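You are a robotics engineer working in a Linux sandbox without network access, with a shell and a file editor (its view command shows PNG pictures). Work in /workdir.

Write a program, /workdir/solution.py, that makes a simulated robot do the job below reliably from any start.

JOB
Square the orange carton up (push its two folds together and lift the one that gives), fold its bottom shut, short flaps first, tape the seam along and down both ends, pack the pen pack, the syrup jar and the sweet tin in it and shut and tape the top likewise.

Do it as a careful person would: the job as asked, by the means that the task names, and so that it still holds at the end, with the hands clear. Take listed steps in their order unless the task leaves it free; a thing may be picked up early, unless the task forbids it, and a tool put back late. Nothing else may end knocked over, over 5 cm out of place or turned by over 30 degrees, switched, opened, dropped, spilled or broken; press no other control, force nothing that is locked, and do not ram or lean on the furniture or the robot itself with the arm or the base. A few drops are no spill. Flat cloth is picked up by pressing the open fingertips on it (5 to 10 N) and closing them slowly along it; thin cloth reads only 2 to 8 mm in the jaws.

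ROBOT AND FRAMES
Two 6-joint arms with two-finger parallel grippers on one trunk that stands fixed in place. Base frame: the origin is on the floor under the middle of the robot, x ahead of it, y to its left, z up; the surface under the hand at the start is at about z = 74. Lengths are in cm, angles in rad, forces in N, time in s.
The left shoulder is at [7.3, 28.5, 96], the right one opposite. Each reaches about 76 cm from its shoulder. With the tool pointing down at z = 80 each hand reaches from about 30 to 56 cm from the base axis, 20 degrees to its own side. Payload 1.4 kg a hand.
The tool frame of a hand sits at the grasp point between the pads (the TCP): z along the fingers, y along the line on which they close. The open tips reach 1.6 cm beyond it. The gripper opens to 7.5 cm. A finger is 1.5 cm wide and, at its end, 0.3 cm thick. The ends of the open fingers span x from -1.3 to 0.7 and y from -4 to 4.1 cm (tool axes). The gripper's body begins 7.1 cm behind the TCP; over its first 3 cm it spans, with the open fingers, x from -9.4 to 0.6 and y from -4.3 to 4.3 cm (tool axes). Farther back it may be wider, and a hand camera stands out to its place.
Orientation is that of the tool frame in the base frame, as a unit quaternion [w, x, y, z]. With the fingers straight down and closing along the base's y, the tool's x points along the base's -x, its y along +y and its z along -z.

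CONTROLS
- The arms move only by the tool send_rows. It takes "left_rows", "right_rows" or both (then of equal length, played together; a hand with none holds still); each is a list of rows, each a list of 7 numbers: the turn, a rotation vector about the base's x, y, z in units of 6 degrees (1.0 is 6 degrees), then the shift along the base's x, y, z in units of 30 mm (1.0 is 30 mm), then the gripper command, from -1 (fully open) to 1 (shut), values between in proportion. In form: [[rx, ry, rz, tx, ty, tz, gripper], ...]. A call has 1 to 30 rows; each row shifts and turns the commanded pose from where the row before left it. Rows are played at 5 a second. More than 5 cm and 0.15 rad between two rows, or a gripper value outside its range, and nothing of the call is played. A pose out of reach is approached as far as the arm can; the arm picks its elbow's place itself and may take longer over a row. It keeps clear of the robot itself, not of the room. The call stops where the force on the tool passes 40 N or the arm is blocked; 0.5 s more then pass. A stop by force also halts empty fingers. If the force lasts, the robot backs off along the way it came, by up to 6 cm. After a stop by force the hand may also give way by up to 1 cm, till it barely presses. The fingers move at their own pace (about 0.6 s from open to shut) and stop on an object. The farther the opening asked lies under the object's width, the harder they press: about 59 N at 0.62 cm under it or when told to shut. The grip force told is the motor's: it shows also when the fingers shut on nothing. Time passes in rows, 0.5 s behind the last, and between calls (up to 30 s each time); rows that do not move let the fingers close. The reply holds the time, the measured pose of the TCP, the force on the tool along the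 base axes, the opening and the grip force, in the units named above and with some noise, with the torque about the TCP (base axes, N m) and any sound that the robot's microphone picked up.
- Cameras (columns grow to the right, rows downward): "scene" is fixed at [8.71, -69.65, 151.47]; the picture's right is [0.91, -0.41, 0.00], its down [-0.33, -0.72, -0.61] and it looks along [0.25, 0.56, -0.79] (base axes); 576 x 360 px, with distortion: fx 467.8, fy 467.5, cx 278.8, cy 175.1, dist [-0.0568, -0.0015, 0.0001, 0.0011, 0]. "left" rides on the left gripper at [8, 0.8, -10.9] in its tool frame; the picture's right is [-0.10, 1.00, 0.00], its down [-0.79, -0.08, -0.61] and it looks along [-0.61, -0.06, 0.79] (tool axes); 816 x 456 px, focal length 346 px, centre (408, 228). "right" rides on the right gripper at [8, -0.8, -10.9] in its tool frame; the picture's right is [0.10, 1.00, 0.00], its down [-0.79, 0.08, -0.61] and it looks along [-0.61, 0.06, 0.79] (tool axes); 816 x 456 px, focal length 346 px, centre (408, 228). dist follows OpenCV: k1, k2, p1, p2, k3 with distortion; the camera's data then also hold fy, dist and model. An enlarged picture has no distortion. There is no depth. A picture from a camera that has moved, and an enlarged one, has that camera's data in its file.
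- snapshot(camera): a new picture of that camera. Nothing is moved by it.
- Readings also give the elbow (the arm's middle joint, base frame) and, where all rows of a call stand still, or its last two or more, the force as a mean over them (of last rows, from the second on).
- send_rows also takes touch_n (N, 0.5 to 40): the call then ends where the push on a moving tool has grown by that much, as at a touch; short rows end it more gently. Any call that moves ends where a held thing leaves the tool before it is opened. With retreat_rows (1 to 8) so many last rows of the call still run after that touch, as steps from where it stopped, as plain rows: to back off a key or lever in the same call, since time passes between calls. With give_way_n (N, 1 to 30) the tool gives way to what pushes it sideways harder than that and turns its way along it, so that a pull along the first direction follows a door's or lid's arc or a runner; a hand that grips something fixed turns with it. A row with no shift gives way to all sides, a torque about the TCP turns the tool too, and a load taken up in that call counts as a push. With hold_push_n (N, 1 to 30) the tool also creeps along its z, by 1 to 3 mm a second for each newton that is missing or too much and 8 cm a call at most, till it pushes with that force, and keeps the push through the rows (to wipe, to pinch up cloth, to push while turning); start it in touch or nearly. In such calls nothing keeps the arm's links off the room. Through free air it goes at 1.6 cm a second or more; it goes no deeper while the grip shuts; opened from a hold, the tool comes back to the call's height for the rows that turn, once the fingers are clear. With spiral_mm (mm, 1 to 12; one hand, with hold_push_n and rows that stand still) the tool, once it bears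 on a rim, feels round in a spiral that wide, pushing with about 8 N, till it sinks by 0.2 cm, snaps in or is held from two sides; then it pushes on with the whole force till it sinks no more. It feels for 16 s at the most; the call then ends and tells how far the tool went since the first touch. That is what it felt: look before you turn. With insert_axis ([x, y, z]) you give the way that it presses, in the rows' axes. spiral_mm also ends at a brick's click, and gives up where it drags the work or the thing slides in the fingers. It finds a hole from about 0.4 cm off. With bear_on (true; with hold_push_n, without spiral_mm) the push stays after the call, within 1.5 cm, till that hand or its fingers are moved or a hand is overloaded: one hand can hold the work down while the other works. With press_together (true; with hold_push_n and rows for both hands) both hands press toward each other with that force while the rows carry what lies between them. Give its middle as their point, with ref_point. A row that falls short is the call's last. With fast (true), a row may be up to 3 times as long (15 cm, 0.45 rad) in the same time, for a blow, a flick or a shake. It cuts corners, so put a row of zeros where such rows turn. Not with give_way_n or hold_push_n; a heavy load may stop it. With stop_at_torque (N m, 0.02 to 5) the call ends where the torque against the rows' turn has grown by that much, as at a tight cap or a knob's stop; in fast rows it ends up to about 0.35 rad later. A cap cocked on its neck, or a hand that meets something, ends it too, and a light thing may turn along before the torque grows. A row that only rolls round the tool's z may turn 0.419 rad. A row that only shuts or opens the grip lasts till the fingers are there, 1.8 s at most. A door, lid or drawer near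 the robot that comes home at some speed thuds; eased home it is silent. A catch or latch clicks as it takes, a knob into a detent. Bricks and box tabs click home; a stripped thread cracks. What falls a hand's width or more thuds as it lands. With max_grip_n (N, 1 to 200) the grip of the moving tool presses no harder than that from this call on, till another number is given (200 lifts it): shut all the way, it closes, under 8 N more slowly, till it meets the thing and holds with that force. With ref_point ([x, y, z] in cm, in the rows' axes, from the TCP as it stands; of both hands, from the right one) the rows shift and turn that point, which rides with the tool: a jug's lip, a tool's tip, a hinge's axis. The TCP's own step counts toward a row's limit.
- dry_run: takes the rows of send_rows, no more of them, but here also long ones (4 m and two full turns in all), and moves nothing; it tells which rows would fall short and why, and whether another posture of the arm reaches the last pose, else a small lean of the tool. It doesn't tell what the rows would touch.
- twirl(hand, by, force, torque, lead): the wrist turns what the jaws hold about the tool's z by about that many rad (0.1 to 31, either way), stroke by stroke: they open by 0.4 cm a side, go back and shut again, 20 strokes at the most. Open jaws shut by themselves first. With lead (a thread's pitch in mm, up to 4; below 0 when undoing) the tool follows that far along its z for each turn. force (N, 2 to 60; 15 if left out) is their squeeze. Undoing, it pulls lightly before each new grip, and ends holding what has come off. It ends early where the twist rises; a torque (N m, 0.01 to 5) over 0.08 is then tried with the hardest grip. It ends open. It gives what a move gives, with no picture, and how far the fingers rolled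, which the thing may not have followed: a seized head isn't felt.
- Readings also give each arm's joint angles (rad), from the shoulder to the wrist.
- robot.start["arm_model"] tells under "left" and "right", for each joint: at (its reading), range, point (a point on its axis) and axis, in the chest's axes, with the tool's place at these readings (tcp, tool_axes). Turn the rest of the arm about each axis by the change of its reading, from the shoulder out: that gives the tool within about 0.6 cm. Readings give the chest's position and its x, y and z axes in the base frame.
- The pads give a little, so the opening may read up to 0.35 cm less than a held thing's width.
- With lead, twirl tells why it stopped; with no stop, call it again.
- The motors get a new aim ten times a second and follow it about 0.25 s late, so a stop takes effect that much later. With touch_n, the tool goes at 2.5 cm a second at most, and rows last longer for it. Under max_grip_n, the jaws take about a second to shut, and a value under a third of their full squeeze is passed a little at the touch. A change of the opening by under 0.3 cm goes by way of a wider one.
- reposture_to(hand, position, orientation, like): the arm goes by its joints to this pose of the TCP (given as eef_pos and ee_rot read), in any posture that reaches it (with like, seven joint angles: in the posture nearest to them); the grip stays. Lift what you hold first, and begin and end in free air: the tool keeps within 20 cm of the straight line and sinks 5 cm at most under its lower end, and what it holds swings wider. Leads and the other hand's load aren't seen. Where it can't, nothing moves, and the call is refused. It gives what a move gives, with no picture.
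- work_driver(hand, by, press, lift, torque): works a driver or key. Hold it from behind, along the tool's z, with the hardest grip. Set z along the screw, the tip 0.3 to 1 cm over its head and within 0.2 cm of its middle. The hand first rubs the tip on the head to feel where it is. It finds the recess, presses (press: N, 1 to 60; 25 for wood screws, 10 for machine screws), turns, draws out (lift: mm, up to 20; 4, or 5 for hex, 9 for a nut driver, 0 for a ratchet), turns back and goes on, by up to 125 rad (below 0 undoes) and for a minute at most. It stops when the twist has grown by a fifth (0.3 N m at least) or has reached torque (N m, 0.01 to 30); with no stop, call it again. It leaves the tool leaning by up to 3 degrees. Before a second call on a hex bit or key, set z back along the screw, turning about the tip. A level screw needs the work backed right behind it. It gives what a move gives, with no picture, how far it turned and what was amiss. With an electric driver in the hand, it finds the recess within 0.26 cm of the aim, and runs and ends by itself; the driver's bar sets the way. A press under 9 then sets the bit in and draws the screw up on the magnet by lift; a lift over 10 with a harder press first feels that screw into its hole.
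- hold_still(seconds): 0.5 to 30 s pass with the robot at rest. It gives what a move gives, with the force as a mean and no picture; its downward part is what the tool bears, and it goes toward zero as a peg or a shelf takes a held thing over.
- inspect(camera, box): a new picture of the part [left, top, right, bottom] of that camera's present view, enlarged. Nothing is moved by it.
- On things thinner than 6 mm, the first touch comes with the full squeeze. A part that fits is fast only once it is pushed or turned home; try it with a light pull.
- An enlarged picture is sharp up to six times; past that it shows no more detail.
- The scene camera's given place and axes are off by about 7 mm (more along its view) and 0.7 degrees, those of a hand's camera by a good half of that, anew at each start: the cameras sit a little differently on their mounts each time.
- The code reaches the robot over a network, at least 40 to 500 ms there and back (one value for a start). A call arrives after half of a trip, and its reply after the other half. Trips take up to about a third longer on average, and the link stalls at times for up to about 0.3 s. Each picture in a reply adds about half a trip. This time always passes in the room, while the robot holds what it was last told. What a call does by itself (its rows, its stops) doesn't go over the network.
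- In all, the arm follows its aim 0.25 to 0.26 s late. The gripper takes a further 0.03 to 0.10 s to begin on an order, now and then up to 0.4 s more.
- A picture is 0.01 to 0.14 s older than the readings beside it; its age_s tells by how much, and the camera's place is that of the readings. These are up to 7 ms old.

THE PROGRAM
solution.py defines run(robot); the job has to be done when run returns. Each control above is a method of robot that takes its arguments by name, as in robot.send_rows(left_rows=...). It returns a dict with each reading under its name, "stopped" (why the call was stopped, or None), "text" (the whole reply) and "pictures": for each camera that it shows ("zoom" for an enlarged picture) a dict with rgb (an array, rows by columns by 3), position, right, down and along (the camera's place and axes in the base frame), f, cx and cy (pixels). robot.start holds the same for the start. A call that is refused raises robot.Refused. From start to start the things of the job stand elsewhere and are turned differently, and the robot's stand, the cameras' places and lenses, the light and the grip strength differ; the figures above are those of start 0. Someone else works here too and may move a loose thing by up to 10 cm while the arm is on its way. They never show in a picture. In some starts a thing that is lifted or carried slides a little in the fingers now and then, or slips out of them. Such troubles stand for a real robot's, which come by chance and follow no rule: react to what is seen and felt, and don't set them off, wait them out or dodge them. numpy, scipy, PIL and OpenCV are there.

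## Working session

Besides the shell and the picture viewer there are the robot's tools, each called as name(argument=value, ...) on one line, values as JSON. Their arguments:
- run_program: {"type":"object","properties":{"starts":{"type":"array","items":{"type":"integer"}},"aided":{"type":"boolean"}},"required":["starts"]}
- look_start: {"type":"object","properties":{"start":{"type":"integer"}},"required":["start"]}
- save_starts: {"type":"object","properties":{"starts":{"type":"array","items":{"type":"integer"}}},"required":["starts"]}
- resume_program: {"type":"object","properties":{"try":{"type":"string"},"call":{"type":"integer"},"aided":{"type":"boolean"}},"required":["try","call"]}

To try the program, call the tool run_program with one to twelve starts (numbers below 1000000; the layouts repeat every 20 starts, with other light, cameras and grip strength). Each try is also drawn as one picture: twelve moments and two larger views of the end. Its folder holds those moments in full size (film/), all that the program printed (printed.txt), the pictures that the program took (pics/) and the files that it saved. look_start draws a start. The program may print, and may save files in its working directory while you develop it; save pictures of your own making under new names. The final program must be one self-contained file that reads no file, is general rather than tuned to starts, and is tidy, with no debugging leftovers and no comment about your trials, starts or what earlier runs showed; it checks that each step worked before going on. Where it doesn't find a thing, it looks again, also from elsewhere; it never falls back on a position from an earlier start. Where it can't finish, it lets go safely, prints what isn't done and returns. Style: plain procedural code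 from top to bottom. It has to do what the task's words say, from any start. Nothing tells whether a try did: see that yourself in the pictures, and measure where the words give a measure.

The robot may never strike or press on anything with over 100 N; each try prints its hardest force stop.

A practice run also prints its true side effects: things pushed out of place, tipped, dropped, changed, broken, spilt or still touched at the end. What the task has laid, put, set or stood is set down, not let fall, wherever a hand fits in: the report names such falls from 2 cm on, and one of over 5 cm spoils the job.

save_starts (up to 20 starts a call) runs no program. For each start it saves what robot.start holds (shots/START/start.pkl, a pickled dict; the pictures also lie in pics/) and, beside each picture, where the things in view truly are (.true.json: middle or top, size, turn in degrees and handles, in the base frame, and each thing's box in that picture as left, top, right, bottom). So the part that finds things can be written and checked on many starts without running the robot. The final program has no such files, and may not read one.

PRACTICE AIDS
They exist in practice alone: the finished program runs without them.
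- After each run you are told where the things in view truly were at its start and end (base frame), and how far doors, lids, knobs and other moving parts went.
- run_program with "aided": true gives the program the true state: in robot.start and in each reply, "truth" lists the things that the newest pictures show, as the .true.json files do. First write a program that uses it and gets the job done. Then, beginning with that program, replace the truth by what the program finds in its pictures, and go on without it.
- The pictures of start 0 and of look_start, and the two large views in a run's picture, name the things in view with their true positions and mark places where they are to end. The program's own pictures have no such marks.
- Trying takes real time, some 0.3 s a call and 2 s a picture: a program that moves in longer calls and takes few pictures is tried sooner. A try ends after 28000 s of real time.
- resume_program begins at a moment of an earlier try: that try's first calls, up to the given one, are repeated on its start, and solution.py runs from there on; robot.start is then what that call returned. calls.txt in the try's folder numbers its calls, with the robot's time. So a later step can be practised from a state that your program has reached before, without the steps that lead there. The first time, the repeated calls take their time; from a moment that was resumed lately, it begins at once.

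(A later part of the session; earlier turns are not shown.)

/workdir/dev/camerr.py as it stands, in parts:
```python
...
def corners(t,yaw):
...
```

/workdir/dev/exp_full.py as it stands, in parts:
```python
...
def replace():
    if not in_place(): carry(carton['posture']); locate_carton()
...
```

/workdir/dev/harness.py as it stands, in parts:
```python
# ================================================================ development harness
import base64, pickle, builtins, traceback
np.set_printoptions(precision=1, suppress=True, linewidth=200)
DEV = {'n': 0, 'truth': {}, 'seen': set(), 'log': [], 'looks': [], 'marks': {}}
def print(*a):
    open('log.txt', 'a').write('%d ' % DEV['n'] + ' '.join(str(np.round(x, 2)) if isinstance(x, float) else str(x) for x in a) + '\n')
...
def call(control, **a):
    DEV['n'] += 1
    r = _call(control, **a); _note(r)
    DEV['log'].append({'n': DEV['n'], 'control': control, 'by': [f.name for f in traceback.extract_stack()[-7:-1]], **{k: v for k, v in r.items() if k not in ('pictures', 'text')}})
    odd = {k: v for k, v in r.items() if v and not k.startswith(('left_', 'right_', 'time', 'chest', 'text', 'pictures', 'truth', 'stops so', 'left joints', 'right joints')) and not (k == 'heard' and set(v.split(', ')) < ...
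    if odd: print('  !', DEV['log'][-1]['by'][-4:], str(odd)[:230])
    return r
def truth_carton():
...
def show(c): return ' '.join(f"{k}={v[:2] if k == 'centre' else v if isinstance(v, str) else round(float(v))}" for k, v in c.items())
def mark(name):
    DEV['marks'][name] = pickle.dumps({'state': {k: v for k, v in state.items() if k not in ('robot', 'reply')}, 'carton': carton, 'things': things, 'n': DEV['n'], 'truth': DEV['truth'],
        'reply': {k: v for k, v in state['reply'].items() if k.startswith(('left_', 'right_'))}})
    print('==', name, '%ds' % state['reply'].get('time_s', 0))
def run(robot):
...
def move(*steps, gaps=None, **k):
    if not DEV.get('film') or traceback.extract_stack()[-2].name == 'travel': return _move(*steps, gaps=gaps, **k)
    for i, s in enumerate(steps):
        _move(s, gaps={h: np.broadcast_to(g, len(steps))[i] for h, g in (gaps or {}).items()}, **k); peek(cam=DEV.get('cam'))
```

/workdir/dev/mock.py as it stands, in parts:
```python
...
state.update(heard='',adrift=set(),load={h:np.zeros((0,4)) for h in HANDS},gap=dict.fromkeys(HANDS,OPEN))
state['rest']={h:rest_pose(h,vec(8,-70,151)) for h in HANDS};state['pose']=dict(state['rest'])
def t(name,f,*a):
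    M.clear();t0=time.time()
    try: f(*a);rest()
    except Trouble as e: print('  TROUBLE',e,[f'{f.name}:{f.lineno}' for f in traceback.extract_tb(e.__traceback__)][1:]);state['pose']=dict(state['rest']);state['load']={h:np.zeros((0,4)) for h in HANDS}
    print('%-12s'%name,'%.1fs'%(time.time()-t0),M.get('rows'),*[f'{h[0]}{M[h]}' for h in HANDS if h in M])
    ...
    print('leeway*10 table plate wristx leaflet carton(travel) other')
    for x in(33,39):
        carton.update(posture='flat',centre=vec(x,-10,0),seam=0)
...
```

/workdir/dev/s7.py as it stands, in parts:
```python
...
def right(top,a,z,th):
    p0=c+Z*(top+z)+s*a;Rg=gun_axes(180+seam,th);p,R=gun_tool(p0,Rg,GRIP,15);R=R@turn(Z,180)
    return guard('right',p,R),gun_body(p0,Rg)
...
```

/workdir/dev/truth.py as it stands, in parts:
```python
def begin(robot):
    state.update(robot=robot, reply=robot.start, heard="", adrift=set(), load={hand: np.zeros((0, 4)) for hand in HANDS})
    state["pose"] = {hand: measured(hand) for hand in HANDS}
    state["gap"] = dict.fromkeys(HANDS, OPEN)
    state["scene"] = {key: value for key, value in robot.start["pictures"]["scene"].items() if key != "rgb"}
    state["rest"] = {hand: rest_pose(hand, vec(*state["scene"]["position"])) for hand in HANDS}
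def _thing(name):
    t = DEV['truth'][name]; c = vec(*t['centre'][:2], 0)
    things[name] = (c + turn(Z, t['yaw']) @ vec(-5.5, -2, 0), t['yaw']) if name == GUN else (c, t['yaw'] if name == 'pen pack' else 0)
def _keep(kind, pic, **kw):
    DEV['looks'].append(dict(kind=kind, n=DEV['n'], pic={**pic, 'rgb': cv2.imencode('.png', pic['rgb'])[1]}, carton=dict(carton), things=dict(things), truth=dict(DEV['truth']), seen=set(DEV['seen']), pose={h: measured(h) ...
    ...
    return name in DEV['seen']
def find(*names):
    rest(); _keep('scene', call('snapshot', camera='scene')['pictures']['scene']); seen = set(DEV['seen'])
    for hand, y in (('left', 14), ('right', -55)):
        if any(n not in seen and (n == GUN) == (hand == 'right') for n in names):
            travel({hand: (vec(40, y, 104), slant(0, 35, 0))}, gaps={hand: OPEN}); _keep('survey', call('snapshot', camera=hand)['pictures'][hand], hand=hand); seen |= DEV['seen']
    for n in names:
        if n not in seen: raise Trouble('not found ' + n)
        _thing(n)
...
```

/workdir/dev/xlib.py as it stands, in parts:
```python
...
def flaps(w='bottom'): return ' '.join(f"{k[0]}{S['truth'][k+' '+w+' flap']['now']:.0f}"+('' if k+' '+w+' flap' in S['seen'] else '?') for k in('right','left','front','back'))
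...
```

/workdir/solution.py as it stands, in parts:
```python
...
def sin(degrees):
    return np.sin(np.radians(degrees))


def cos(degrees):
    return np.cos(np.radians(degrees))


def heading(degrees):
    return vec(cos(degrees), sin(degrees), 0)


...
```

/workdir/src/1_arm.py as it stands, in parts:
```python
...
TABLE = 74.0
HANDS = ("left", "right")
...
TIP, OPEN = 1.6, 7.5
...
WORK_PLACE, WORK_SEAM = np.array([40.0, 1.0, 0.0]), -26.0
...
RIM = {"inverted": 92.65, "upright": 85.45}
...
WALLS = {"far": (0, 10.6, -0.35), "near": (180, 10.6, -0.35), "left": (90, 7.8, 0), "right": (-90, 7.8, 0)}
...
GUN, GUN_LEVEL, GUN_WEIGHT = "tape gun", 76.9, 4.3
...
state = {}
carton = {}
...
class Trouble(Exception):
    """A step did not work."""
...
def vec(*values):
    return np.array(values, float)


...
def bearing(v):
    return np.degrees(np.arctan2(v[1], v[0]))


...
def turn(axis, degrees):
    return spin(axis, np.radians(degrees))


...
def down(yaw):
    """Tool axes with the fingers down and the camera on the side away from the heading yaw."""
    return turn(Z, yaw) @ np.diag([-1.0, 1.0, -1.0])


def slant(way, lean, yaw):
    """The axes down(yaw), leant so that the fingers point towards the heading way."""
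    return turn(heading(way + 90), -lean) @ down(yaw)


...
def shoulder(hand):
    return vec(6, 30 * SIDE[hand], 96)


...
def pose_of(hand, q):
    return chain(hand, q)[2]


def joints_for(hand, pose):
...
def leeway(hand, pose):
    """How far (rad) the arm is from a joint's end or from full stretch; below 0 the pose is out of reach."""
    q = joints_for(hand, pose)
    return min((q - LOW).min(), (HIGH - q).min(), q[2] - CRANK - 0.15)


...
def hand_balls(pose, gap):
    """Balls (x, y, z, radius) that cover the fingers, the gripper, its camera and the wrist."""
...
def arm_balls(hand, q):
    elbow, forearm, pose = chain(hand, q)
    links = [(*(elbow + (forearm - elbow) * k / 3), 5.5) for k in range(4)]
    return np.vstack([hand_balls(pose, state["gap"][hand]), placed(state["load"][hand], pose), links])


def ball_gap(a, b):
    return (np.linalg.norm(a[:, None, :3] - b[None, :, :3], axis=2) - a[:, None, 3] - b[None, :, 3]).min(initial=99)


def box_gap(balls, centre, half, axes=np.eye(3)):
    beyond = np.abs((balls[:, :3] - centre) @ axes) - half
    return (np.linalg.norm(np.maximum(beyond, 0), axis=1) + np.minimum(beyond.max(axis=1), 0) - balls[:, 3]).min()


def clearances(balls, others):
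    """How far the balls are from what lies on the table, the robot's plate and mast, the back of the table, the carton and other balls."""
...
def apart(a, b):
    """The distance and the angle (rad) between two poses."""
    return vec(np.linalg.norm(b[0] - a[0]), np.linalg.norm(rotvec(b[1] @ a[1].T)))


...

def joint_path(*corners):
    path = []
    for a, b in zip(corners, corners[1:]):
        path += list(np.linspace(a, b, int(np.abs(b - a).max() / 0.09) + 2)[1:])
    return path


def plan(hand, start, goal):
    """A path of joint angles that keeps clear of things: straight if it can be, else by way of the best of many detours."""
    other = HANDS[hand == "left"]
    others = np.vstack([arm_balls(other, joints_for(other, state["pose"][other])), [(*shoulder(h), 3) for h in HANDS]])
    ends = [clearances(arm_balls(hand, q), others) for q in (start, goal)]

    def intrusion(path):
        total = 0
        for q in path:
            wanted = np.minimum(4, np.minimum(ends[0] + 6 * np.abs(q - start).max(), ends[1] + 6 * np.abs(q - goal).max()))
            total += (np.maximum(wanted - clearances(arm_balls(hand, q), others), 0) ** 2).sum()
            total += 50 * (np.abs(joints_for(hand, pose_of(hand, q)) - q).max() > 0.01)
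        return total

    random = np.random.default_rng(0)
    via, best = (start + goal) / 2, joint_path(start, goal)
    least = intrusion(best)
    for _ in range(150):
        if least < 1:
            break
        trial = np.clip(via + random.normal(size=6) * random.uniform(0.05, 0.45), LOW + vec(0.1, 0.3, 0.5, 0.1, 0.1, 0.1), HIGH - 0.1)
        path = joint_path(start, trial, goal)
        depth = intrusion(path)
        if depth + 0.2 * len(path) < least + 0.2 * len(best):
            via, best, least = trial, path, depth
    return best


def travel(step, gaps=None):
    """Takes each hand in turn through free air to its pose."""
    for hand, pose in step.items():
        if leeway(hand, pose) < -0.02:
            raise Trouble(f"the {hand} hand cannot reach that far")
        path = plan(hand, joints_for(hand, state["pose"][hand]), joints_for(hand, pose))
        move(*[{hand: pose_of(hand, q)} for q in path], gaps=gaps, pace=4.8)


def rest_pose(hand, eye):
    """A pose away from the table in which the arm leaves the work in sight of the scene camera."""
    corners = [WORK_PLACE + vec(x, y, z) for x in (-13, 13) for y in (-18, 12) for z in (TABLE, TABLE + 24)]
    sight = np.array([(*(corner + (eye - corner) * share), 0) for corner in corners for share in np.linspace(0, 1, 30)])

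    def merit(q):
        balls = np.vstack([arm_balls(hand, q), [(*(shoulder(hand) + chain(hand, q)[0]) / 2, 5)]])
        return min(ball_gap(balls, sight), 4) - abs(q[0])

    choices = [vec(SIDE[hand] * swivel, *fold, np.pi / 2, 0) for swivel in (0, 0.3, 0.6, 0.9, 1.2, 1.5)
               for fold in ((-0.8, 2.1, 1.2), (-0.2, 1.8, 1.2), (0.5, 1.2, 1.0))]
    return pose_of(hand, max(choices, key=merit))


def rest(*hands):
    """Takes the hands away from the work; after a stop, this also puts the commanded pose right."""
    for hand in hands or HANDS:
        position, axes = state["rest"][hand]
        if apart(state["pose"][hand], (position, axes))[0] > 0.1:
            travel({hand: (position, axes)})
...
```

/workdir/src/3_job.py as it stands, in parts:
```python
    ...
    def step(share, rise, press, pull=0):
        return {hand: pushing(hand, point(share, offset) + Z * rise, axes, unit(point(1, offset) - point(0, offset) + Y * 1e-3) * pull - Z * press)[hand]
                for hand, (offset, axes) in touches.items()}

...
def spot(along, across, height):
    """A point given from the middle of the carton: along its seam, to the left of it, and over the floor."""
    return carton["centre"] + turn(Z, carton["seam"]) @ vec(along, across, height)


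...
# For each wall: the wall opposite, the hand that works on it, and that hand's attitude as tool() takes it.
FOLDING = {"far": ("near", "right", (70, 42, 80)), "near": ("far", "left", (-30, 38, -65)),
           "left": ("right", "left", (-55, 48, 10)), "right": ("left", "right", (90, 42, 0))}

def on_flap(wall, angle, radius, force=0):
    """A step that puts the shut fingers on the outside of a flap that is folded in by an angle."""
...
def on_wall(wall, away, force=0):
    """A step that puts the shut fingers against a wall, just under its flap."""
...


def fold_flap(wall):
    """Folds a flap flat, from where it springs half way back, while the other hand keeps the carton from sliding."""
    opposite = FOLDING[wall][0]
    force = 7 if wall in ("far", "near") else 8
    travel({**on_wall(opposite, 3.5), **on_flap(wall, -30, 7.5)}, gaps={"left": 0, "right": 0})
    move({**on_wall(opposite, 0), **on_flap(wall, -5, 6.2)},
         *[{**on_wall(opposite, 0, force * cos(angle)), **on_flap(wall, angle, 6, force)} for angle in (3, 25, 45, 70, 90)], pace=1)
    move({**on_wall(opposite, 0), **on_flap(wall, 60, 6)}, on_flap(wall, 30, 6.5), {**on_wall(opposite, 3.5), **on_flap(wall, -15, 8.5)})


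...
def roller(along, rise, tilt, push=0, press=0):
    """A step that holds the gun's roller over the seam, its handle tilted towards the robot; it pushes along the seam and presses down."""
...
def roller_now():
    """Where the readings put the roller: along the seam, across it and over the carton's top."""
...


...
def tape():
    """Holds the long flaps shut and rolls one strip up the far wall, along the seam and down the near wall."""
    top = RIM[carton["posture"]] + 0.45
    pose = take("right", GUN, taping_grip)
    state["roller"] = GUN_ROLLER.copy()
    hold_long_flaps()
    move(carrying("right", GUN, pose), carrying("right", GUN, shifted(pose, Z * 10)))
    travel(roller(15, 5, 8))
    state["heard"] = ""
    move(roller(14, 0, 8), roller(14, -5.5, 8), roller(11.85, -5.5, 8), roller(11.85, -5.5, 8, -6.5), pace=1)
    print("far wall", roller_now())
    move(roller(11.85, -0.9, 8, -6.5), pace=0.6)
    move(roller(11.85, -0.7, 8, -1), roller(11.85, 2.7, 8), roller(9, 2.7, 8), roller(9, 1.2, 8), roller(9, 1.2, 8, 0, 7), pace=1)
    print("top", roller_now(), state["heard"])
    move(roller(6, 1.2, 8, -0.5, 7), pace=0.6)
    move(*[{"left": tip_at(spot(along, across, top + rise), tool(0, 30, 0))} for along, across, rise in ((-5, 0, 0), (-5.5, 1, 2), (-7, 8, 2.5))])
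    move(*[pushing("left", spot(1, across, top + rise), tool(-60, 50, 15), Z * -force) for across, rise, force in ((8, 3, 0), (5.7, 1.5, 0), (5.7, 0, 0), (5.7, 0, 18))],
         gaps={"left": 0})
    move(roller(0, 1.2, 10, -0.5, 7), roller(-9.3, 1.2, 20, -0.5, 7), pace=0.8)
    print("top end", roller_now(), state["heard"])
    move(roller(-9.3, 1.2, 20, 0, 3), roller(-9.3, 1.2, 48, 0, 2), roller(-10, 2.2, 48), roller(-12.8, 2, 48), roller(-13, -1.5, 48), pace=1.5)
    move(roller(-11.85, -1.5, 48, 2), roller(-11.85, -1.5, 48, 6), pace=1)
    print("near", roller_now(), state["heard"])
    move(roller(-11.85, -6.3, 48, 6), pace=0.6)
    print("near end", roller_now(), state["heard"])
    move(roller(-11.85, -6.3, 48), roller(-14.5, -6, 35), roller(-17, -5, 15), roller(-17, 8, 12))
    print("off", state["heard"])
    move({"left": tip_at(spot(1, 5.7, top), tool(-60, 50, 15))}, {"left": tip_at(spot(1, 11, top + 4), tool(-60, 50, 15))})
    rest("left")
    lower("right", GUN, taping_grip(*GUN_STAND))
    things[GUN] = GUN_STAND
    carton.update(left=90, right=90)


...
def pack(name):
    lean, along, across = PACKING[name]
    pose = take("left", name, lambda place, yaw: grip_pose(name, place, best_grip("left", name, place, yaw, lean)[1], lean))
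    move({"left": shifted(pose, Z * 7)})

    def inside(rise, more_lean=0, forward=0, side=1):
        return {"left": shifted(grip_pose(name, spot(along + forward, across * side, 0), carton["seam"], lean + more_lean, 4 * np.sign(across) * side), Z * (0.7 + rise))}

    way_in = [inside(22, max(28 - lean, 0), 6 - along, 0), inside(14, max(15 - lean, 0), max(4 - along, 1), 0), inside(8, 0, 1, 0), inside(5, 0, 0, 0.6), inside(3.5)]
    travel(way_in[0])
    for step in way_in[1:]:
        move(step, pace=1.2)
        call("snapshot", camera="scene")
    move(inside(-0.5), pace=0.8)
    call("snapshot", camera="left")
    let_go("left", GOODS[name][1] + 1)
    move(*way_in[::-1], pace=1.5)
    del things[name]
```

View /workdir/v/a.png

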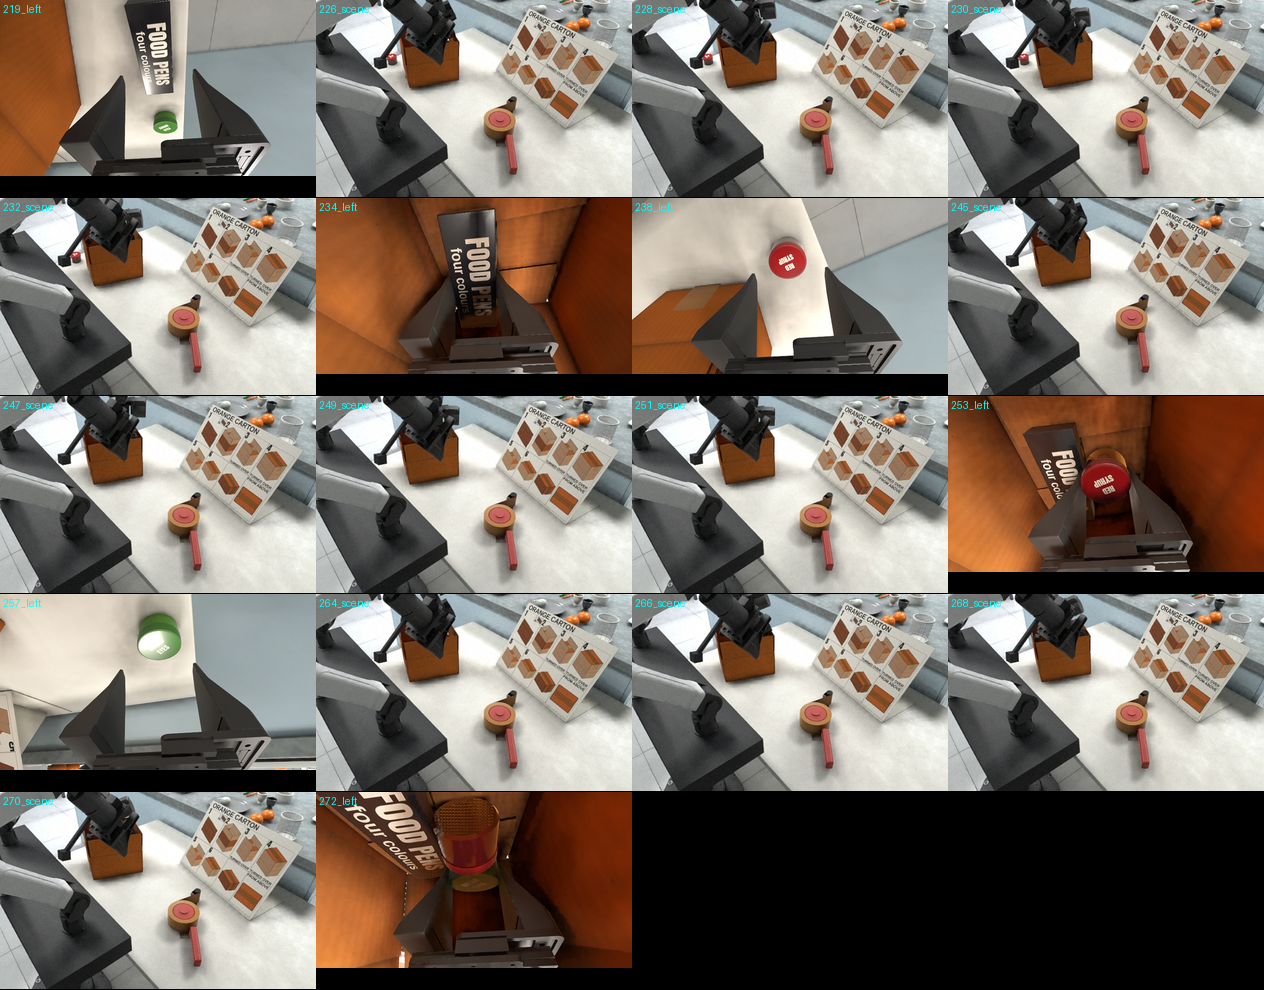

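```bash
cd /workdir
python3 - <<'E'
s=open('src/1_arm.py').read()
a=s.index('def travel(')
s=s[:a]+'''def travel(step, gaps=None):
    """Takes the hands through free air to their poses: together if they keep clear of each other, else in turn."""
    paths, joints = {}, {hand: joints_for(hand, state["pose"][hand]) for hand in HANDS}
    for hand, pose in step.items():
        if leeway(hand, pose) < -0.02:
            raise Trouble(f"the {hand} hand cannot reach that far")
        paths[hand] = plan(hand, joints, joints_for(hand, pose))
        joints[hand] = paths[hand][-1]
    rows = [{hand: path[min(k, len(path) - 1)] for hand, path in paths.items()} for k in range(max(map(len, paths.values())))]
    if len(paths) == 2:
        room = [ball_gap(*[arm_balls(hand, q) for hand, q in row.items()]) for row in rows]
        if min(room) < min(8, room[0], room[-1]):
            rows = [{hand: q} for hand, path in paths.items() for q in path]
    move(*[{hand: pose_of(hand, q) for hand, q in row.items()} for row in rows], gaps=gaps, pace=4.8)


def settle(step):
    """Travels with open hands to poses away from the work; after a stop, this also puts the commanded poses right."""
    pending = {hand: pose for hand, pose in step.items() if apart(state["pose"][hand], pose).max() > 0.01 or state["gap"][hand] < OPEN}
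    if pending:
        travel(pending, gaps=dict.fromkeys(pending, OPEN))
    for hand in state["adrift"] & set(step):
        position, axes = step[hand]
        call("reposture_to", hand=hand, position=position.tolist(), orientation=np.roll(Rotation.from_matrix(axes).as_quat(), 1).tolist())
        state["adrift"].remove(hand)


'''
a=s.index('def joint_path(');b=s.index('    def intrusion(')
s=s[:a]+'''def joint_path(hand, *corners):
    """Joint angles along straight lines through the corners, a row apart; a loaded hand goes slower."""
    path, row = [], vec(4.4, 0.13) * (0.75 if len(state["load"][hand]) else 1)
    for a, b in zip(corners, corners[1:]):
        poses = [pose_of(hand, q) for q in np.linspace(a, b, 5)]
        count = 4 * max((apart(*pair) / row).max() for pair in zip(poses, poses[1:]))
        path += list(np.linspace(a, b, int(count) + 2)[1:])
    return path


def plan(hand, joints, goal):
    """A path of joint angles that keeps clear of things: straight if it can be, else by way of the best of many detours."""
    start, other = joints[hand], HANDS[hand == "left"]
    others = np.vstack([arm_balls(other, joints[other]), [(*shoulder(h), 3) for h in HANDS]])
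    ends = [clearances(arm_balls(hand, q), others) for q in (start, goal)]

'''+s[b:]
s=s.replace("joint_path(start, goal)","joint_path(hand, start, goal)").replace("joint_path(start, trial, goal)","joint_path(hand, start, trial, goal)")
open('src/1_arm.py','w').write(s)

open('src/2_see.py','w').write('''# ---------------------------------------------------------------- seeing

def looking(eye, target):
    """The pose in which the hand's camera is at eye and sees the target between the open fingers."""
    sight = vec(*target) - eye
    way = bearing(sight)
    axes = slant(way, np.degrees(np.arctan2(np.hypot(*sight[:2]), -sight[2])) - 28, way)
    return eye - axes @ vec(8, 0, -10.9), axes


# The two cameras see the work place from directions at right angles; the survey poses overlook the whole table.
WATCH = {"left": looking((10, 17, 122), (40, 1, 85)), "right": looking((26, -33, 120), (40, 1, 85))}
SURVEY = {"left": looking((19, 12, 124), (40, 0, TABLE)), "right": looking((19, -52, 124), (38, -38, TABLE))}


''')
s=open('src/3_job.py').read()
s=s.replace('''"right": ("left", "right", (90, 42, 0))}''','''"right": ("left", "right", (90, 42, 90))}''')
s=s.replace('''    force = 7 if wall in ("far", "near") else 8
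''','''    force, gap = (7, 0) if wall in ("far", "near") else (7, OPEN)
''').replace('''**on_flap(wall, -30, 7.5)}, gaps={"left": 0, "right": 0})''','''**on_flap(wall, -30, 7.5)}, gaps={"left": 0, "right": gap})''')
s=s.replace('''    rest("left")
''','''    travel({"left": (vec(36, 28, 104), down(0))})
''')
s=s.replace('''    for step in way_in[1:]:
        move(step, pace=1.2)
        call("snapshot", camera="scene")
''','''    move(*way_in[1:], pace=1.5)
''').replace('''    call("snapshot", camera="left")
''','')
s=s.replace('''    print("top", roller_now(), state["heard"])
''','''    print("top", roller_now(), state["heard"]); keep_view("left", "roller")
''').replace('''    travel(roller(15, 5, 8))
''','''    travel(roller(15, 5, 8))
    move(roller(13, 2, 8)); keep_view("left", "roller")
''')
open('src/3_job.py','w').write(s)

s=open('dev/truth.py').read()
s=s.replace('''    state["rest"] = {hand: rest_pose(hand, vec(*state["scene"]["position"])) for hand in HANDS}
''','')
s=s[:s.index('def find(')]+'''def keep_view(hand, kind):
    _keep(kind, call('snapshot', camera=hand)['pictures'][hand], hand=hand); return DEV['seen']
def find(*names):
    settle(SURVEY); seen = set()
    for h in HANDS:
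        if any((n == GUN) == (h == 'right') for n in names): seen |= keep_view(h, 'survey')
    for n in names:
        if n not in seen: raise Trouble('not found ' + n)
        _thing(n)
def locate_carton():
    settle(SURVEY if carton['posture'] == 'flat' else WATCH)
    DEV['fresh'] = keep_view('left', 'carton') | keep_view('right', 'carton')
    carton.update(truth_carton()); DEV['looks'][-1]['true'] = dict(carton); print(show(carton))
def rest(): settle(WATCH)
'''
open('dev/truth.py','w').write(s)
s=open('dev/harness.py').read()
s=s.replace("import base64,","import time, base64,").replace("""'%ds' % state['reply'].get('time_s', 0))""","""'%ds' % state['reply'].get('time_s', 0), time.strftime('%T'))""")
open('dev/harness.py','w').write(s)
s=open('dev/mock.py').read()
s=s.replace("state['rest']={h:rest_pose(h,vec(8,-70,151)) for h in HANDS}","state['rest']=WATCH;S.keep_view=lambda*a:None")
s=s.replace("    for x in(33,39):","    t('survey',settle,SURVEY)\n    for x in(33,39):")
open('dev/mock.py','w').write(s)
E
(cat dev/exp_full.py; echo "def experiment(): steps('survey','long')") | ./mk; python3 dev/mock.py
```

```text
leeway*10 table plate wristx leaflet carton(travel) other
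  TROUBLE the left hand cannot reach that far ['settle:351', 'travel:336']
survey       0.0s None
  TROUBLE the left hand cannot reach that far ['rest:890', 'settle:351', 'travel:336']
square       0.2s 166 l[-0.8 -1.   5.3 22.6 13.5  3.1 14.9] r[-1.1 -1.2  7.8 32.9 12.6  2.7 16.7]
  TROUBLE the left hand cannot reach that far ['rest:890', 'settle:351', 'travel:336']
upend        0.1s 60 l[-1.7 10.5  4.3 21.1 11.9  2.6 12.3] r[-0.2  8.2  5.8 25.8 15.8  3.1 12.3]
  TROUBLE the left hand cannot reach that far ['rest:890', 'settle:351', 'travel:336']
square       0.2s 166 l[-1.  -1.  11.1 22.8  8.8  3.1 14.8] r[-1.2 -1.7 13.8 33.1  7.3  2.7 16.5]
  TROUBLE the left hand cannot reach that far ['rest:890', 'settle:351', 'travel:336']
upend        0.1s 61 l[-1.8 10.5 10.3 21.1 11.9  2.6 12. ] r[-0.1  8.2 10.2 31.8 15.8  3.1 12. ]
  TROUBLE the left hand cannot reach that far ['rest:890', 'settle:351', 'travel:336']
carry        0.1s 52 l[-1.9 12.4 18.1 21.8 11.9  3.6 11.3] r[ 0.1  9.9 10.1 28.7 19.5  3.6 11.3]
  TROUBLE the left hand cannot reach that far ['rest:890', 'settle:351', 'travel:336']
fold far     0.1s 45 l[-0.9 16.6  6.4 19.9 28.8  3.1  5.9] r[-0.7 13.9 16.6 32.5 15.2  1.4  5.9]
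  TROUBLE the left hand cannot reach that far ['rest:890', 'settle:351', 'travel:336']
fold near    0.1s 44 l[-1.2 14.7 12.1 19.7 25.8  2.9  7.1] r[-0.5 15.1 20.7 32.6 11.1 -3.4  7.1]
  TROUBLE the left hand cannot reach that far ['rest:890', 'settle:351', 'travel:336']
fold left    0.1s 49 l[-1.9 15.  14.5 21.  17.6  3.2  7.9] r[ 0.  17.  11.7 30.8 21.9  3.5  7.9]
  TROUBLE the left hand cannot reach that far ['rest:890', 'settle:351', 'travel:336']
fold right   0.1s 53 l[-2.  16.8 17.  21.2 15.7  3.3  9.7] r[ 0.1 14.7 14.1 30.8 20.1  3.4  9.7]
  TROUBLE the left hand cannot reach that far ['rest:890', 'settle:351', 'travel:336']
crease far   0.1s 54 r[-0.8 12.8 20.5 32.1 11.5  1.4 14.5]
  TROUBLE the left hand cannot reach that far ['rest:890', 'settle:351', 'travel:336']
crease near  0.1s 60 l[-2.1 13.4 11.  20.5 23.6  1.5 18.8]
  TROUBLE the right hand cannot reach that far ['rest:890', 'settle:351', 'travel:336']
gun          0.1s 53 r[-1.6 -3.6 14.7 32.5 -2.5 18.9 23.3]
  TROUBLE the left hand cannot reach that far ['tape:778', 'travel:336']
tape         0.3s 264 l[-0.8 10.8  5.7 21.1 13.2  1.8  4.4] r[-1.6 -1.2  6.7  4.   3.3  3.6  4. ]
  TROUBLE the left hand cannot reach that far ['rest:890', 'settle:351', 'travel:336']
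turn         0.2s 62 l[-1.9  9.2 18.1 21.9 10.   3.6 10.7] r[-0.1  6.6  0.8 22.2 14.5  3.7 10.7]
  TROUBLE the left hand cannot reach that far ['rest:890', 'settle:351', 'travel:336']
turn         0.1s 62 l[-1.9  8.8 18.1 21.6  9.9  3.6 10.8] r[ 0.4  5.7  2.1 22.2 13.7  3.5 10.8]
1
  TROUBLE the left hand cannot reach that far ['rest:890', 'settle:351', 'travel:336']
pen pack     0.1s 87 l[-1.4 -2.1 14.5 22.2  8.3 -0.2 14.4]
1
  TROUBLE the left hand cannot reach that far ['rest:890', 'settle:351', 'travel:336']
sweet tin    0.1s 94 l[-1.9 -1.8 16.4 21.6  1.2  1.6 14.4]
0.834849548192869
  TROUBLE the left hand cannot reach that far ['rest:890', 'settle:351', 'travel:336']
syrup jar    0.1s 91 l[-1.9 -0.6  6.  21.3  9.5  0.4 14.3]
  TROUBLE the left hand cannot reach that far ['rest:890', 'settle:351', 'travel:336']
carry        0.1s 53 l[-1.9  8.8 18.1 21.6  9.9  3.6 11.1] r[-0.1  6.3  7.2 28.7 17.5  4.  11.1]
  TROUBLE the left hand cannot reach that far ['rest:890', 'settle:351', 'travel:336']
fold far     0.1s 46 l[-0.8  9.4  3.6 19.9 24.5  3.1  5.8] r[-0.5  6.9 15.8 32.7 11.   1.4  5.8]
  TROUBLE the left hand cannot reach that far ['rest:890', 'settle:351', 'travel:336']
fold near    0.1s 46 l[-0.9  7.7  7.1 20.  22.5  2.9  7.1] r[-0.5  7.7 18.7 32.6  6.9 -3.4  7.1]
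  TROUBLE the left hand cannot reach that far ['rest:890', 'settle:351', 'travel:336']
fold left    0.1s 46 l[-1.7  8.  13.4 21.4 13.7  2.8  7.5] r[-0.1  9.8 11.4 30.8 17.6  3.4  7.5]
  TROUBLE the left hand cannot reach that far ['rest:890', 'settle:351', 'travel:336']
fold right   0.1s 54 l[-2.   9.6 16.  21.3 11.8  3.3  9.9] r[-0.   7.7 12.  30.9 16.3  3.4  9.9]
  TROUBLE the left hand cannot reach that far ['rest:890', 'settle:351', 'travel:336']
crease far   0.1s 56 r[-0.6  5.7 19.2 32.2  7.5  1.4 15.9]
  TROUBLE the left hand cannot reach that far ['rest:890', 'settle:351', 'travel:336']
crease near  0.1s 58 l[-1.9  6.3 10.6 20.7 19.7  1.5 18.5]
  TROUBLE the right hand cannot reach that far ['rest:890', 'settle:351', 'travel:336']
gun          0.1s 53 r[-1.6 -3.6 14.7 32.5 -2.5 22.2 23.3]
  TROUBLE the left hand cannot reach that far ['tape:778', 'travel:336']
tape         0.3s 266 l[-0.6  3.9  2.7 21.2 10.   1.8  3.9] r[-1.6 -1.2 -0.4  4.   2.   3.9  3.8]
```

```bash
cd /workdir && cat > /tmp/m.py <<'E'
import sys;sys.path.insert(0,'/workdir')
from solution import *
from builtins import print
def looking(eye, target, off):
    sight = vec(*target) - eye
    way = bearing(sight)
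    axes = slant(way, np.degrees(np.arctan2(np.hypot(*sight[:2]), -sight[2])) - off, way)
    return eye - axes @ vec(8, 0, -10.9), axes
for h,b,T in (('left',150,vec(40,1,85)),('left',140,vec(40,1,85)),('right',-116,vec(40,1,85)),('right',-128,vec(40,1,85)),('left',160,vec(42,2,74)),('right',-165,vec(40,-40,74))):
  for off in (28,22):
    print(h,b,off,[[round(float(leeway(h,looking(T+d*(heading(b)*cos(e)+Z*sin(e)),T,off))),2) for e in (35,40,45,50,55)] for d in ((40,46) if T[2]>80 else (48,55))])
E
python3 /tmp/m.py
```

```text
left 150 28 [[0.47, 0.34, 0.2, 0.05, -0.14], [0.25, 0.14, 0.01, -0.15, -0.37]]
left 150 22 [[0.52, 0.4, 0.27, 0.12, -0.07], [0.29, 0.19, 0.06, -0.09, -0.31]]
left 140 28 [[0.49, 0.36, 0.22, 0.06, -0.13], [0.28, 0.16, 0.02, -0.14, -0.35]]
left 140 22 [[0.55, 0.42, 0.28, 0.13, -0.05], [0.33, 0.22, 0.08, -0.08, -0.29]]
right -116 28 [[0.42, 0.3, 0.16, 0.0, -0.2], [0.21, 0.1, -0.03, -0.2, -0.47]]
right -116 22 [[0.46, 0.35, 0.21, 0.06, -0.13], [0.23, 0.13, 0.01, -0.16, -0.43]]
right -128 28 [[0.49, 0.35, 0.21, 0.04, -0.16], [0.28, 0.16, 0.02, -0.16, -0.4]]
right -128 22 [[0.55, 0.42, 0.27, 0.11, -0.09], [0.33, 0.21, 0.08, -0.09, -0.34]]
left 160 28 [[0.57, 0.47, 0.36, 0.23, 0.09], [0.25, 0.19, 0.11, -0.01, -0.15]]
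left 160 22 [[0.58, 0.5, 0.4, 0.28, 0.14], [0.22, 0.2, 0.13, 0.03, -0.11]]
right -165 28 [[0.24, 0.21, 0.17, 0.12, 0.05], [-0.04, -0.07, -0.1, -0.14, -0.21]]
right -165 22 [[0.17, 0.16, 0.15, 0.12, 0.06], [-0.13, -0.14, -0.15, -0.17, -0.22]]
```

```bash
cd /workdir && python3 - <<'E'
open('src/2_see.py','w').write('''# ---------------------------------------------------------------- seeing

def looking(target, way, dip, distance):
    """The pose in which the hand's camera sees the target between the open fingers, looking towards the heading way and down by dip."""
    axes = slant(way, 62 - dip, way)
    return target - (heading(way) * cos(dip) - Z * sin(dip)) * distance - axes @ vec(8, 0, -10.9), axes


# The two cameras see the work place from directions at right angles; the survey poses overlook the whole table.
WATCH = {"left": looking(WORK_PLACE + Z * 85, -32, 40, 42), "right": looking(WORK_PLACE + Z * 85, 58, 40, 42)}
SURVEY = {"left": looking(vec(42, 0, TABLE), -20, 47, 50), "right": looking(vec(41, -42, TABLE), 10, 48, 48)}


''')
s=open('src/3_job.py').read()
s=s.replace('(vec(36, 28, 104), down(0))','(vec(32, 27, 102), slant(0, 25, 0))')
open('src/3_job.py','w').write(s)
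E
(cat dev/exp_full.py; echo "def experiment(): steps('survey','long')") | ./mk; python3 dev/mock.py
```

```text
leeway*10 table plate wristx leaflet carton(travel) other
survey       0.0s 18 l[ 2.4 26.5  9.3 19.8 41.3 25.8 15.2] r[ 1.7 25.5  8.5 19.9 33.5 27.5 15.2]
square       0.2s 176 l[ 2.8 -1.   5.3 20.6 13.5  3.1 14.8] r[ 2.7 -1.2  7.8 27.9 12.6  2.7 14.8]
upend        0.2s 81 l[ 1.  10.5  4.3 20.6 11.9  2.1 12.3] r[ 2.4  8.2  5.8 25.8 15.8  3.1 12.3]
square       0.2s 175 l[ 2.8 -1.  10.7 20.6  8.8  3.1 14.4] r[ 2.7 -1.7 13.8 27.9  7.3  2.7 14.4]
upend        0.2s 82 l[ 1.  10.5  9.8 20.6 11.9  2.1 12. ] r[ 2.6  8.2  6.5 27.9 15.8  3.1 12. ]
carry        0.1s 71 l[ 1.  12.2  9.7 20.6 11.9  2.1 11.3] r[ 2.7  9.9 10.1 27.9 19.5  3.5 11.3]
fold far     0.1s 52 l[ 2.8 16.6  4.9 19.9 28.8  0.5  5.9] r[ 2.7 13.9 15.6 27.9 15.2  0.3  5.9]
fold near    0.1s 52 l[ 2.8 14.7 11.2 20.  25.8  1.5  7.1] r[ 2.7 15.1 15.6 27.9 11.1 -4.4  7.1]
fold left    0.1s 48 l[ 2.8 15.  12.6 20.6 17.6  1.4  7.9] r[ 2.7 17.  11.7 27.9 21.9  3.5  7.9]
fold right   0.1s 70 l[ 1.5 15.9 10.1 20.6 15.7  2.   9.7] r[ 2.7 14.7 14.1 27.9 20.1  3.4  9.7]
crease far   0.1s 58 r[ 2.7 12.8 15.6 27.9 11.5  1.4 13.4]
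crease near  0.1s 73 l[ 0.  13.4 11.  20.6 23.6  1.5 13. ]
gun          0.1s 65 r[ 2.7 -3.6 14.7 27.9 -2.5 11.5 15.2]
tape         1.2s 378 l[ 2.8 10.8  5.7 20.6 13.2  1.8  4.4] r[ 2.7 -3.6  4.7  4.   2.2  3.5  4. ]
turn         0.2s 82 l[ 1.   9.2  8.7 20.6 10.   2.2 10.7] r[ 1.3  6.8  0.8 22.2 14.5  3.6 10.7]
turn         0.2s 82 l[ 1.   8.8  9.  20.6  9.9  2.2 10.8] r[ 1.4  5.7  2.1 22.2 13.7  3.6 10.8]
1
pen pack     0.1s 102 l[ 1.6 -2.1  7.2 20.6  8.3 -0.2  9.2]
1
sweet tin    0.1s 101 l[ 2.8 -1.8 12.6 20.6  1.2  1.6  9.2]
0.834849548192869
syrup jar    0.1s 95 l[ 1.  -0.6  6.  20.6  9.5  0.4  9.1]
carry        0.2s 73 l[ 1.4  8.8 10.3 20.6  9.9  2.2 11.1] r[ 2.7  6.3  5.2 27.9 17.5  4.1 11.1]
fold far     0.1s 54 l[ 2.8  8.7  3.2 19.9 24.5  0.8  5.8] r[ 2.7  6.9 15.6 27.9 11.   1.   5.8]
fold near    0.1s 54 l[ 2.8  7.7  7.1 20.  22.5  2.3  7.1] r[ 2.7  7.7 15.6 27.9  6.9 -3.8  7.1]
fold left    0.1s 47 l[ 2.8  8.  12.6 20.6 13.7  1.6  7.5] r[ 2.7  9.8 11.4 27.9 17.6  3.5  7.5]
fold right   0.1s 73 l[ 2.7  9.2  9.8 20.6 11.8  2.1  9.9] r[ 2.7  7.7 12.  27.9 16.3  3.4  9.9]
crease far   0.1s 60 r[ 2.7  5.7 15.6 27.9  7.5  1.4 13.5]
crease near  0.1s 71 l[ 2.8  6.3 10.6 20.6 19.7  1.5 13.6]
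gun          0.1s 65 r[ 2.7 -3.6 14.7 27.9 -2.5 14.6 15.2]
tape         0.7s 378 l[ 2.8  3.9  2.7 20.6 10.   1.8  3.9] r[ 2.7 -3.6 -0.4  4.   2.   3.7  3.8]
```

```bash
cd /workdir && cat > /tmp/m.py <<'E'
import sys;sys.path.insert(0,'/workdir/dev')
from mock import *
def panelgap(h,pose,gap,flaps):
    B=hand_balls(pose,gap)[[0,1,2,3,5,6,7,8,10,11,12,13]];o=[]
    for w,(way,d,drop) in WALLS.items():
        a=flaps[w];out=heading(carton['seam']+way);up=Z*cos(a)-out*sin(a);side=heading(carton['seam']+way+90)
        c=spot(0,0,RIM[carton['posture']]+drop)+out*d+up*3.75
        o.append(box_gap(B,c,vec(0.15,18.2-d,3.75),np.column_stack([np.cross(side,up),side,up])))
    return np.array(o)
for p in('inverted','upright'):
  carton.update(posture=p,centre=WORK_PLACE,seam=WORK_SEAM)
  for w,ats in (('far',[(70,42,80),(110,30,90),(120,30,90),(135,30,90),(150,30,90),(150,30,120),(135,35,60)]),('near',[(-30,38,-65),(-20,35,-65),(-10,35,-50),(0,35,-30),(0,35,0)])):
    for at in ats:
        h=FOLDING[w][1];FOLDING[w]=FOLDING[w][:2]+(at,)
        P=[(on_wall(w,0)[h],0 if w=='near' else 40)]+[(on_flap(w,a,6,0)[h],a) for a in(0,30,60,90,100)]
        G=[panelgap(h,q,0,{**dict.fromkeys(WALLS,0),w:a}) for q,a in P]
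        print(p,w,at,'lee %.2f'%min(leeway(h,q) for q in [q for q,_ in P]+[on_flap(w,-30,7.5)[h],on_flap(w,-15,8.5)[h],on_flap(w,0,6,7)[h]]),'stop',G[0],'fold',np.min(G[1:],0),'leaf %.0f'%clearances(hand_balls(on_wall(w,3.5)[h],0),np.zeros((0,4)))[3])
E
python3 /tmp/m.py
```

```text
inverted far (70, 42, 80) lee 0.76 stop [-1.6 14.2  6.1 -0. ] fold [0.1 8.1 4.5 0.4] leaf 11
inverted far (110, 30, 90) lee -1.79 stop [ 0.1 18.4  4.7  1.6] fold [-1.  12.2  0.2 -0.2] leaf 11
inverted far (120, 30, 90) lee -2.15 stop [ 0.3 19.3  4.3  2. ] fold [-1.4 13.  -1.1 -0.5] leaf 2
inverted far (135, 30, 90) lee -2.60 stop [ 3.1 23.3  3.9  5.7] fold [-0.9 14.8 -1.3 -1.6] leaf -5
inverted far (150, 30, 90) lee -2.93 stop [10.9 28.8 11.6 12.7] fold [ 1.1 18.7  1.6  3.4] leaf -2
inverted far (150, 30, 120) lee -2.83 stop [ 5.  24.3  5.4 12.3] fold [-2.1 14.8 -2.9  4.5] leaf -3
inverted far (135, 35, 60) lee -2.59 stop [ 3.  23.6  8.6  3.4] fold [-1.6 14.4 -0.4 -1.6] leaf -4
inverted near (-30, 38, -65) lee 0.71 stop [20.7  0.3  3.2  5. ] fold [14.7  0.6  1.4  1.5] leaf 32
inverted near (-20, 35, -65) lee 0.74 stop [20.5  0.3  4.2  3.6] fold [14.5  0.6  1.4  0. ] leaf 32
inverted near (-10, 35, -50) lee 0.72 stop [19.6  0.3  4.7  2.5] fold [13.6  0.7  3.1  0.1] leaf 32
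inverted near (0, 35, -30) lee 0.67 stop [18.8  0.4  5.3  1.1] fold [12.8  0.7  3.6  0.9] leaf 32
inverted near (0, 35, 0) lee 0.68 stop [19.1  0.5  4.   4. ] fold [13.1  0.7  2.8  2.8] leaf 32
upright far (70, 42, 80) lee 1.04 stop [-1.6 14.2  6.1 -0. ] fold [0.1 8.1 4.5 0.4] leaf 7
upright far (110, 30, 90) lee -0.97 stop [ 0.1 18.4  4.7  1.6] fold [ 0.4 12.2  2.5 -0.2] leaf 7
upright far (120, 30, 90) lee -1.54 stop [ 0.3 19.3  4.3  2. ] fold [-1.5 13.   1.8 -0. ] leaf 7
upright far (135, 30, 90) lee -2.18 stop [-0.7 20.2  2.4  2.7] fold [-1.7 14.2 -1.6 -0.3] leaf -6
upright far (150, 30, 90) lee -2.64 stop [ 6.6 24.5  8.3  7.9] fold [-1.8 15.3 -1.6 -2.3] leaf -3
upright far (150, 30, 120) lee -2.47 stop [-0.9 20.2  1.3  5.5] fold [-1.9 13.2 -1.4  1.6] leaf -3
upright far (135, 35, 60) lee -2.24 stop [ 0.8 20.5  6.   1.8] fold [-1.5 13.9  1.1 -2.3] leaf -3
upright near (-30, 38, -65) lee 0.53 stop [20.7  0.3  3.2  5. ] fold [14.7  0.6  1.4  1.5] leaf 29
upright near (-20, 35, -65) lee 0.58 stop [20.5  0.3  4.2  3.6] fold [14.5  0.6  1.4  0. ] leaf 29
upright near (-10, 35, -50) lee 0.62 stop [19.6  0.3  4.7  2.5] fold [13.6  0.7  3.1  0.1] leaf 29
upright near (0, 35, -30) lee 0.68 stop [18.8  0.4  5.3  1.1] fold [12.8  0.7  3.6  0.9] leaf 29
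upright near (0, 35, 0) lee 0.66 stop [19.1  0.5  4.   4. ] fold [13.1  0.7  2.8  2.8] leaf 29
```

```bash
cd /workdir && python3 - <<'E'
s=open('/tmp/m.py').read()
s=s.replace("[(70,42,80),(110,30,90),(120,30,90),(135,30,90),(150,30,90),(150,30,120),(135,35,60)]","[(w,l,y) for w in (80,90,97) for l in (42,48) for y in (80,60,40)]").replace("[(-30,38,-65),(-20,35,-65),(-10,35,-50),(0,35,-30),(0,35,0)]","[]").replace("in('inverted','upright')","in('inverted',)")
exec(s)
E
```

```text
inverted far (80, 42, 80) lee 0.66 stop [-0.8 15.6  6.7 -0.1] fold [0.  9.2 5.2 0.7] leaf 11
inverted far (80, 42, 60) lee 0.62 stop [-0.6 15.1  7.  -0.3] fold [-0.1  8.4  5.5  0.3] leaf 11
inverted far (80, 42, 40) lee 0.62 stop [-0.4 12.6  8.1 -0.5] fold [-0.2  5.9  6.1 -0.4] leaf 11
inverted far (80, 48, 80) lee 0.88 stop [-1.2 15.5  7.9 -1.3] fold [-0.2  9.1  6.3  0.4] leaf 11
inverted far (80, 48, 60) lee 0.85 stop [-0.7 15.1  8.2 -1.5] fold [-0.3  8.5  6.3 -0.2] leaf 11
inverted far (80, 48, 40) lee 0.84 stop [-0.5 12.6  8.3 -1.3] fold [-0.5  5.9  6.3 -1. ] leaf 11
inverted far (90, 42, 80) lee 0.49 stop [-0.5 16.8  7.1  0. ] fold [ 0.1 10.4  5.6  0.9] leaf 11
inverted far (90, 42, 60) lee 0.42 stop [-0.3 16.2  7.3  0.3] fold [-0.   9.5  5.6  0.5] leaf 11
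inverted far (90, 42, 40) lee 0.42 stop [-0.1 13.8  8.1  0.6] fold [-0.2  7.1  5.8 -0.2] leaf 11
inverted far (90, 48, 80) lee 0.72 stop [-0.6 16.8  8.3 -1.1] fold [-0.1 10.4  6.5  0.2] leaf 11
inverted far (90, 48, 60) lee 0.67 stop [-0.4 16.4  8.4 -0.5] fold [-0.2  9.7  6.4 -0.3] leaf 11
inverted far (90, 48, 40) lee 0.67 stop [-0.2 14.   8.4  0.1] fold [-0.3  7.3  6.4 -1.3] leaf 11
inverted far (97, 42, 80) lee 0.27 stop [-0.3 17.7  7.1  0. ] fold [ 0.1 11.3  5.5  0.8] leaf 11
inverted far (97, 42, 60) lee 0.16 stop [-0.1 17.   7.4  0.7] fold [ 0.1 10.3  5.4  0.5] leaf 11
inverted far (97, 42, 40) lee 0.15 stop [ 0.1 14.7  8.1  1.2] fold [-0.   8.   5.5 -0.1] leaf 10
inverted far (97, 48, 80) lee 0.55 stop [-0.4 17.8  8.3 -0.8] fold [-0.1 11.4  6.5  0.2] leaf 11
inverted far (97, 48, 60) lee 0.49 stop [-0.1 17.2  8.4 -0.2] fold [-0.1 10.5  6.4 -0.3] leaf 11
inverted far (97, 48, 40) lee 0.48 stop [ 0.  14.9  8.4  0.3] fold [-0.1  8.2  6.4 -1.3] leaf 9
```

```bash
cd /workdir && sed -i 's/"far": ("near", "right", (70, 42, 80))/"far": ("near", "right", (92, 43, 68))/' src/3_job.py && (cat dev/exp_full.py; echo "def experiment(): steps('survey','long')") | ./mk
```

```text
(no output)
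```

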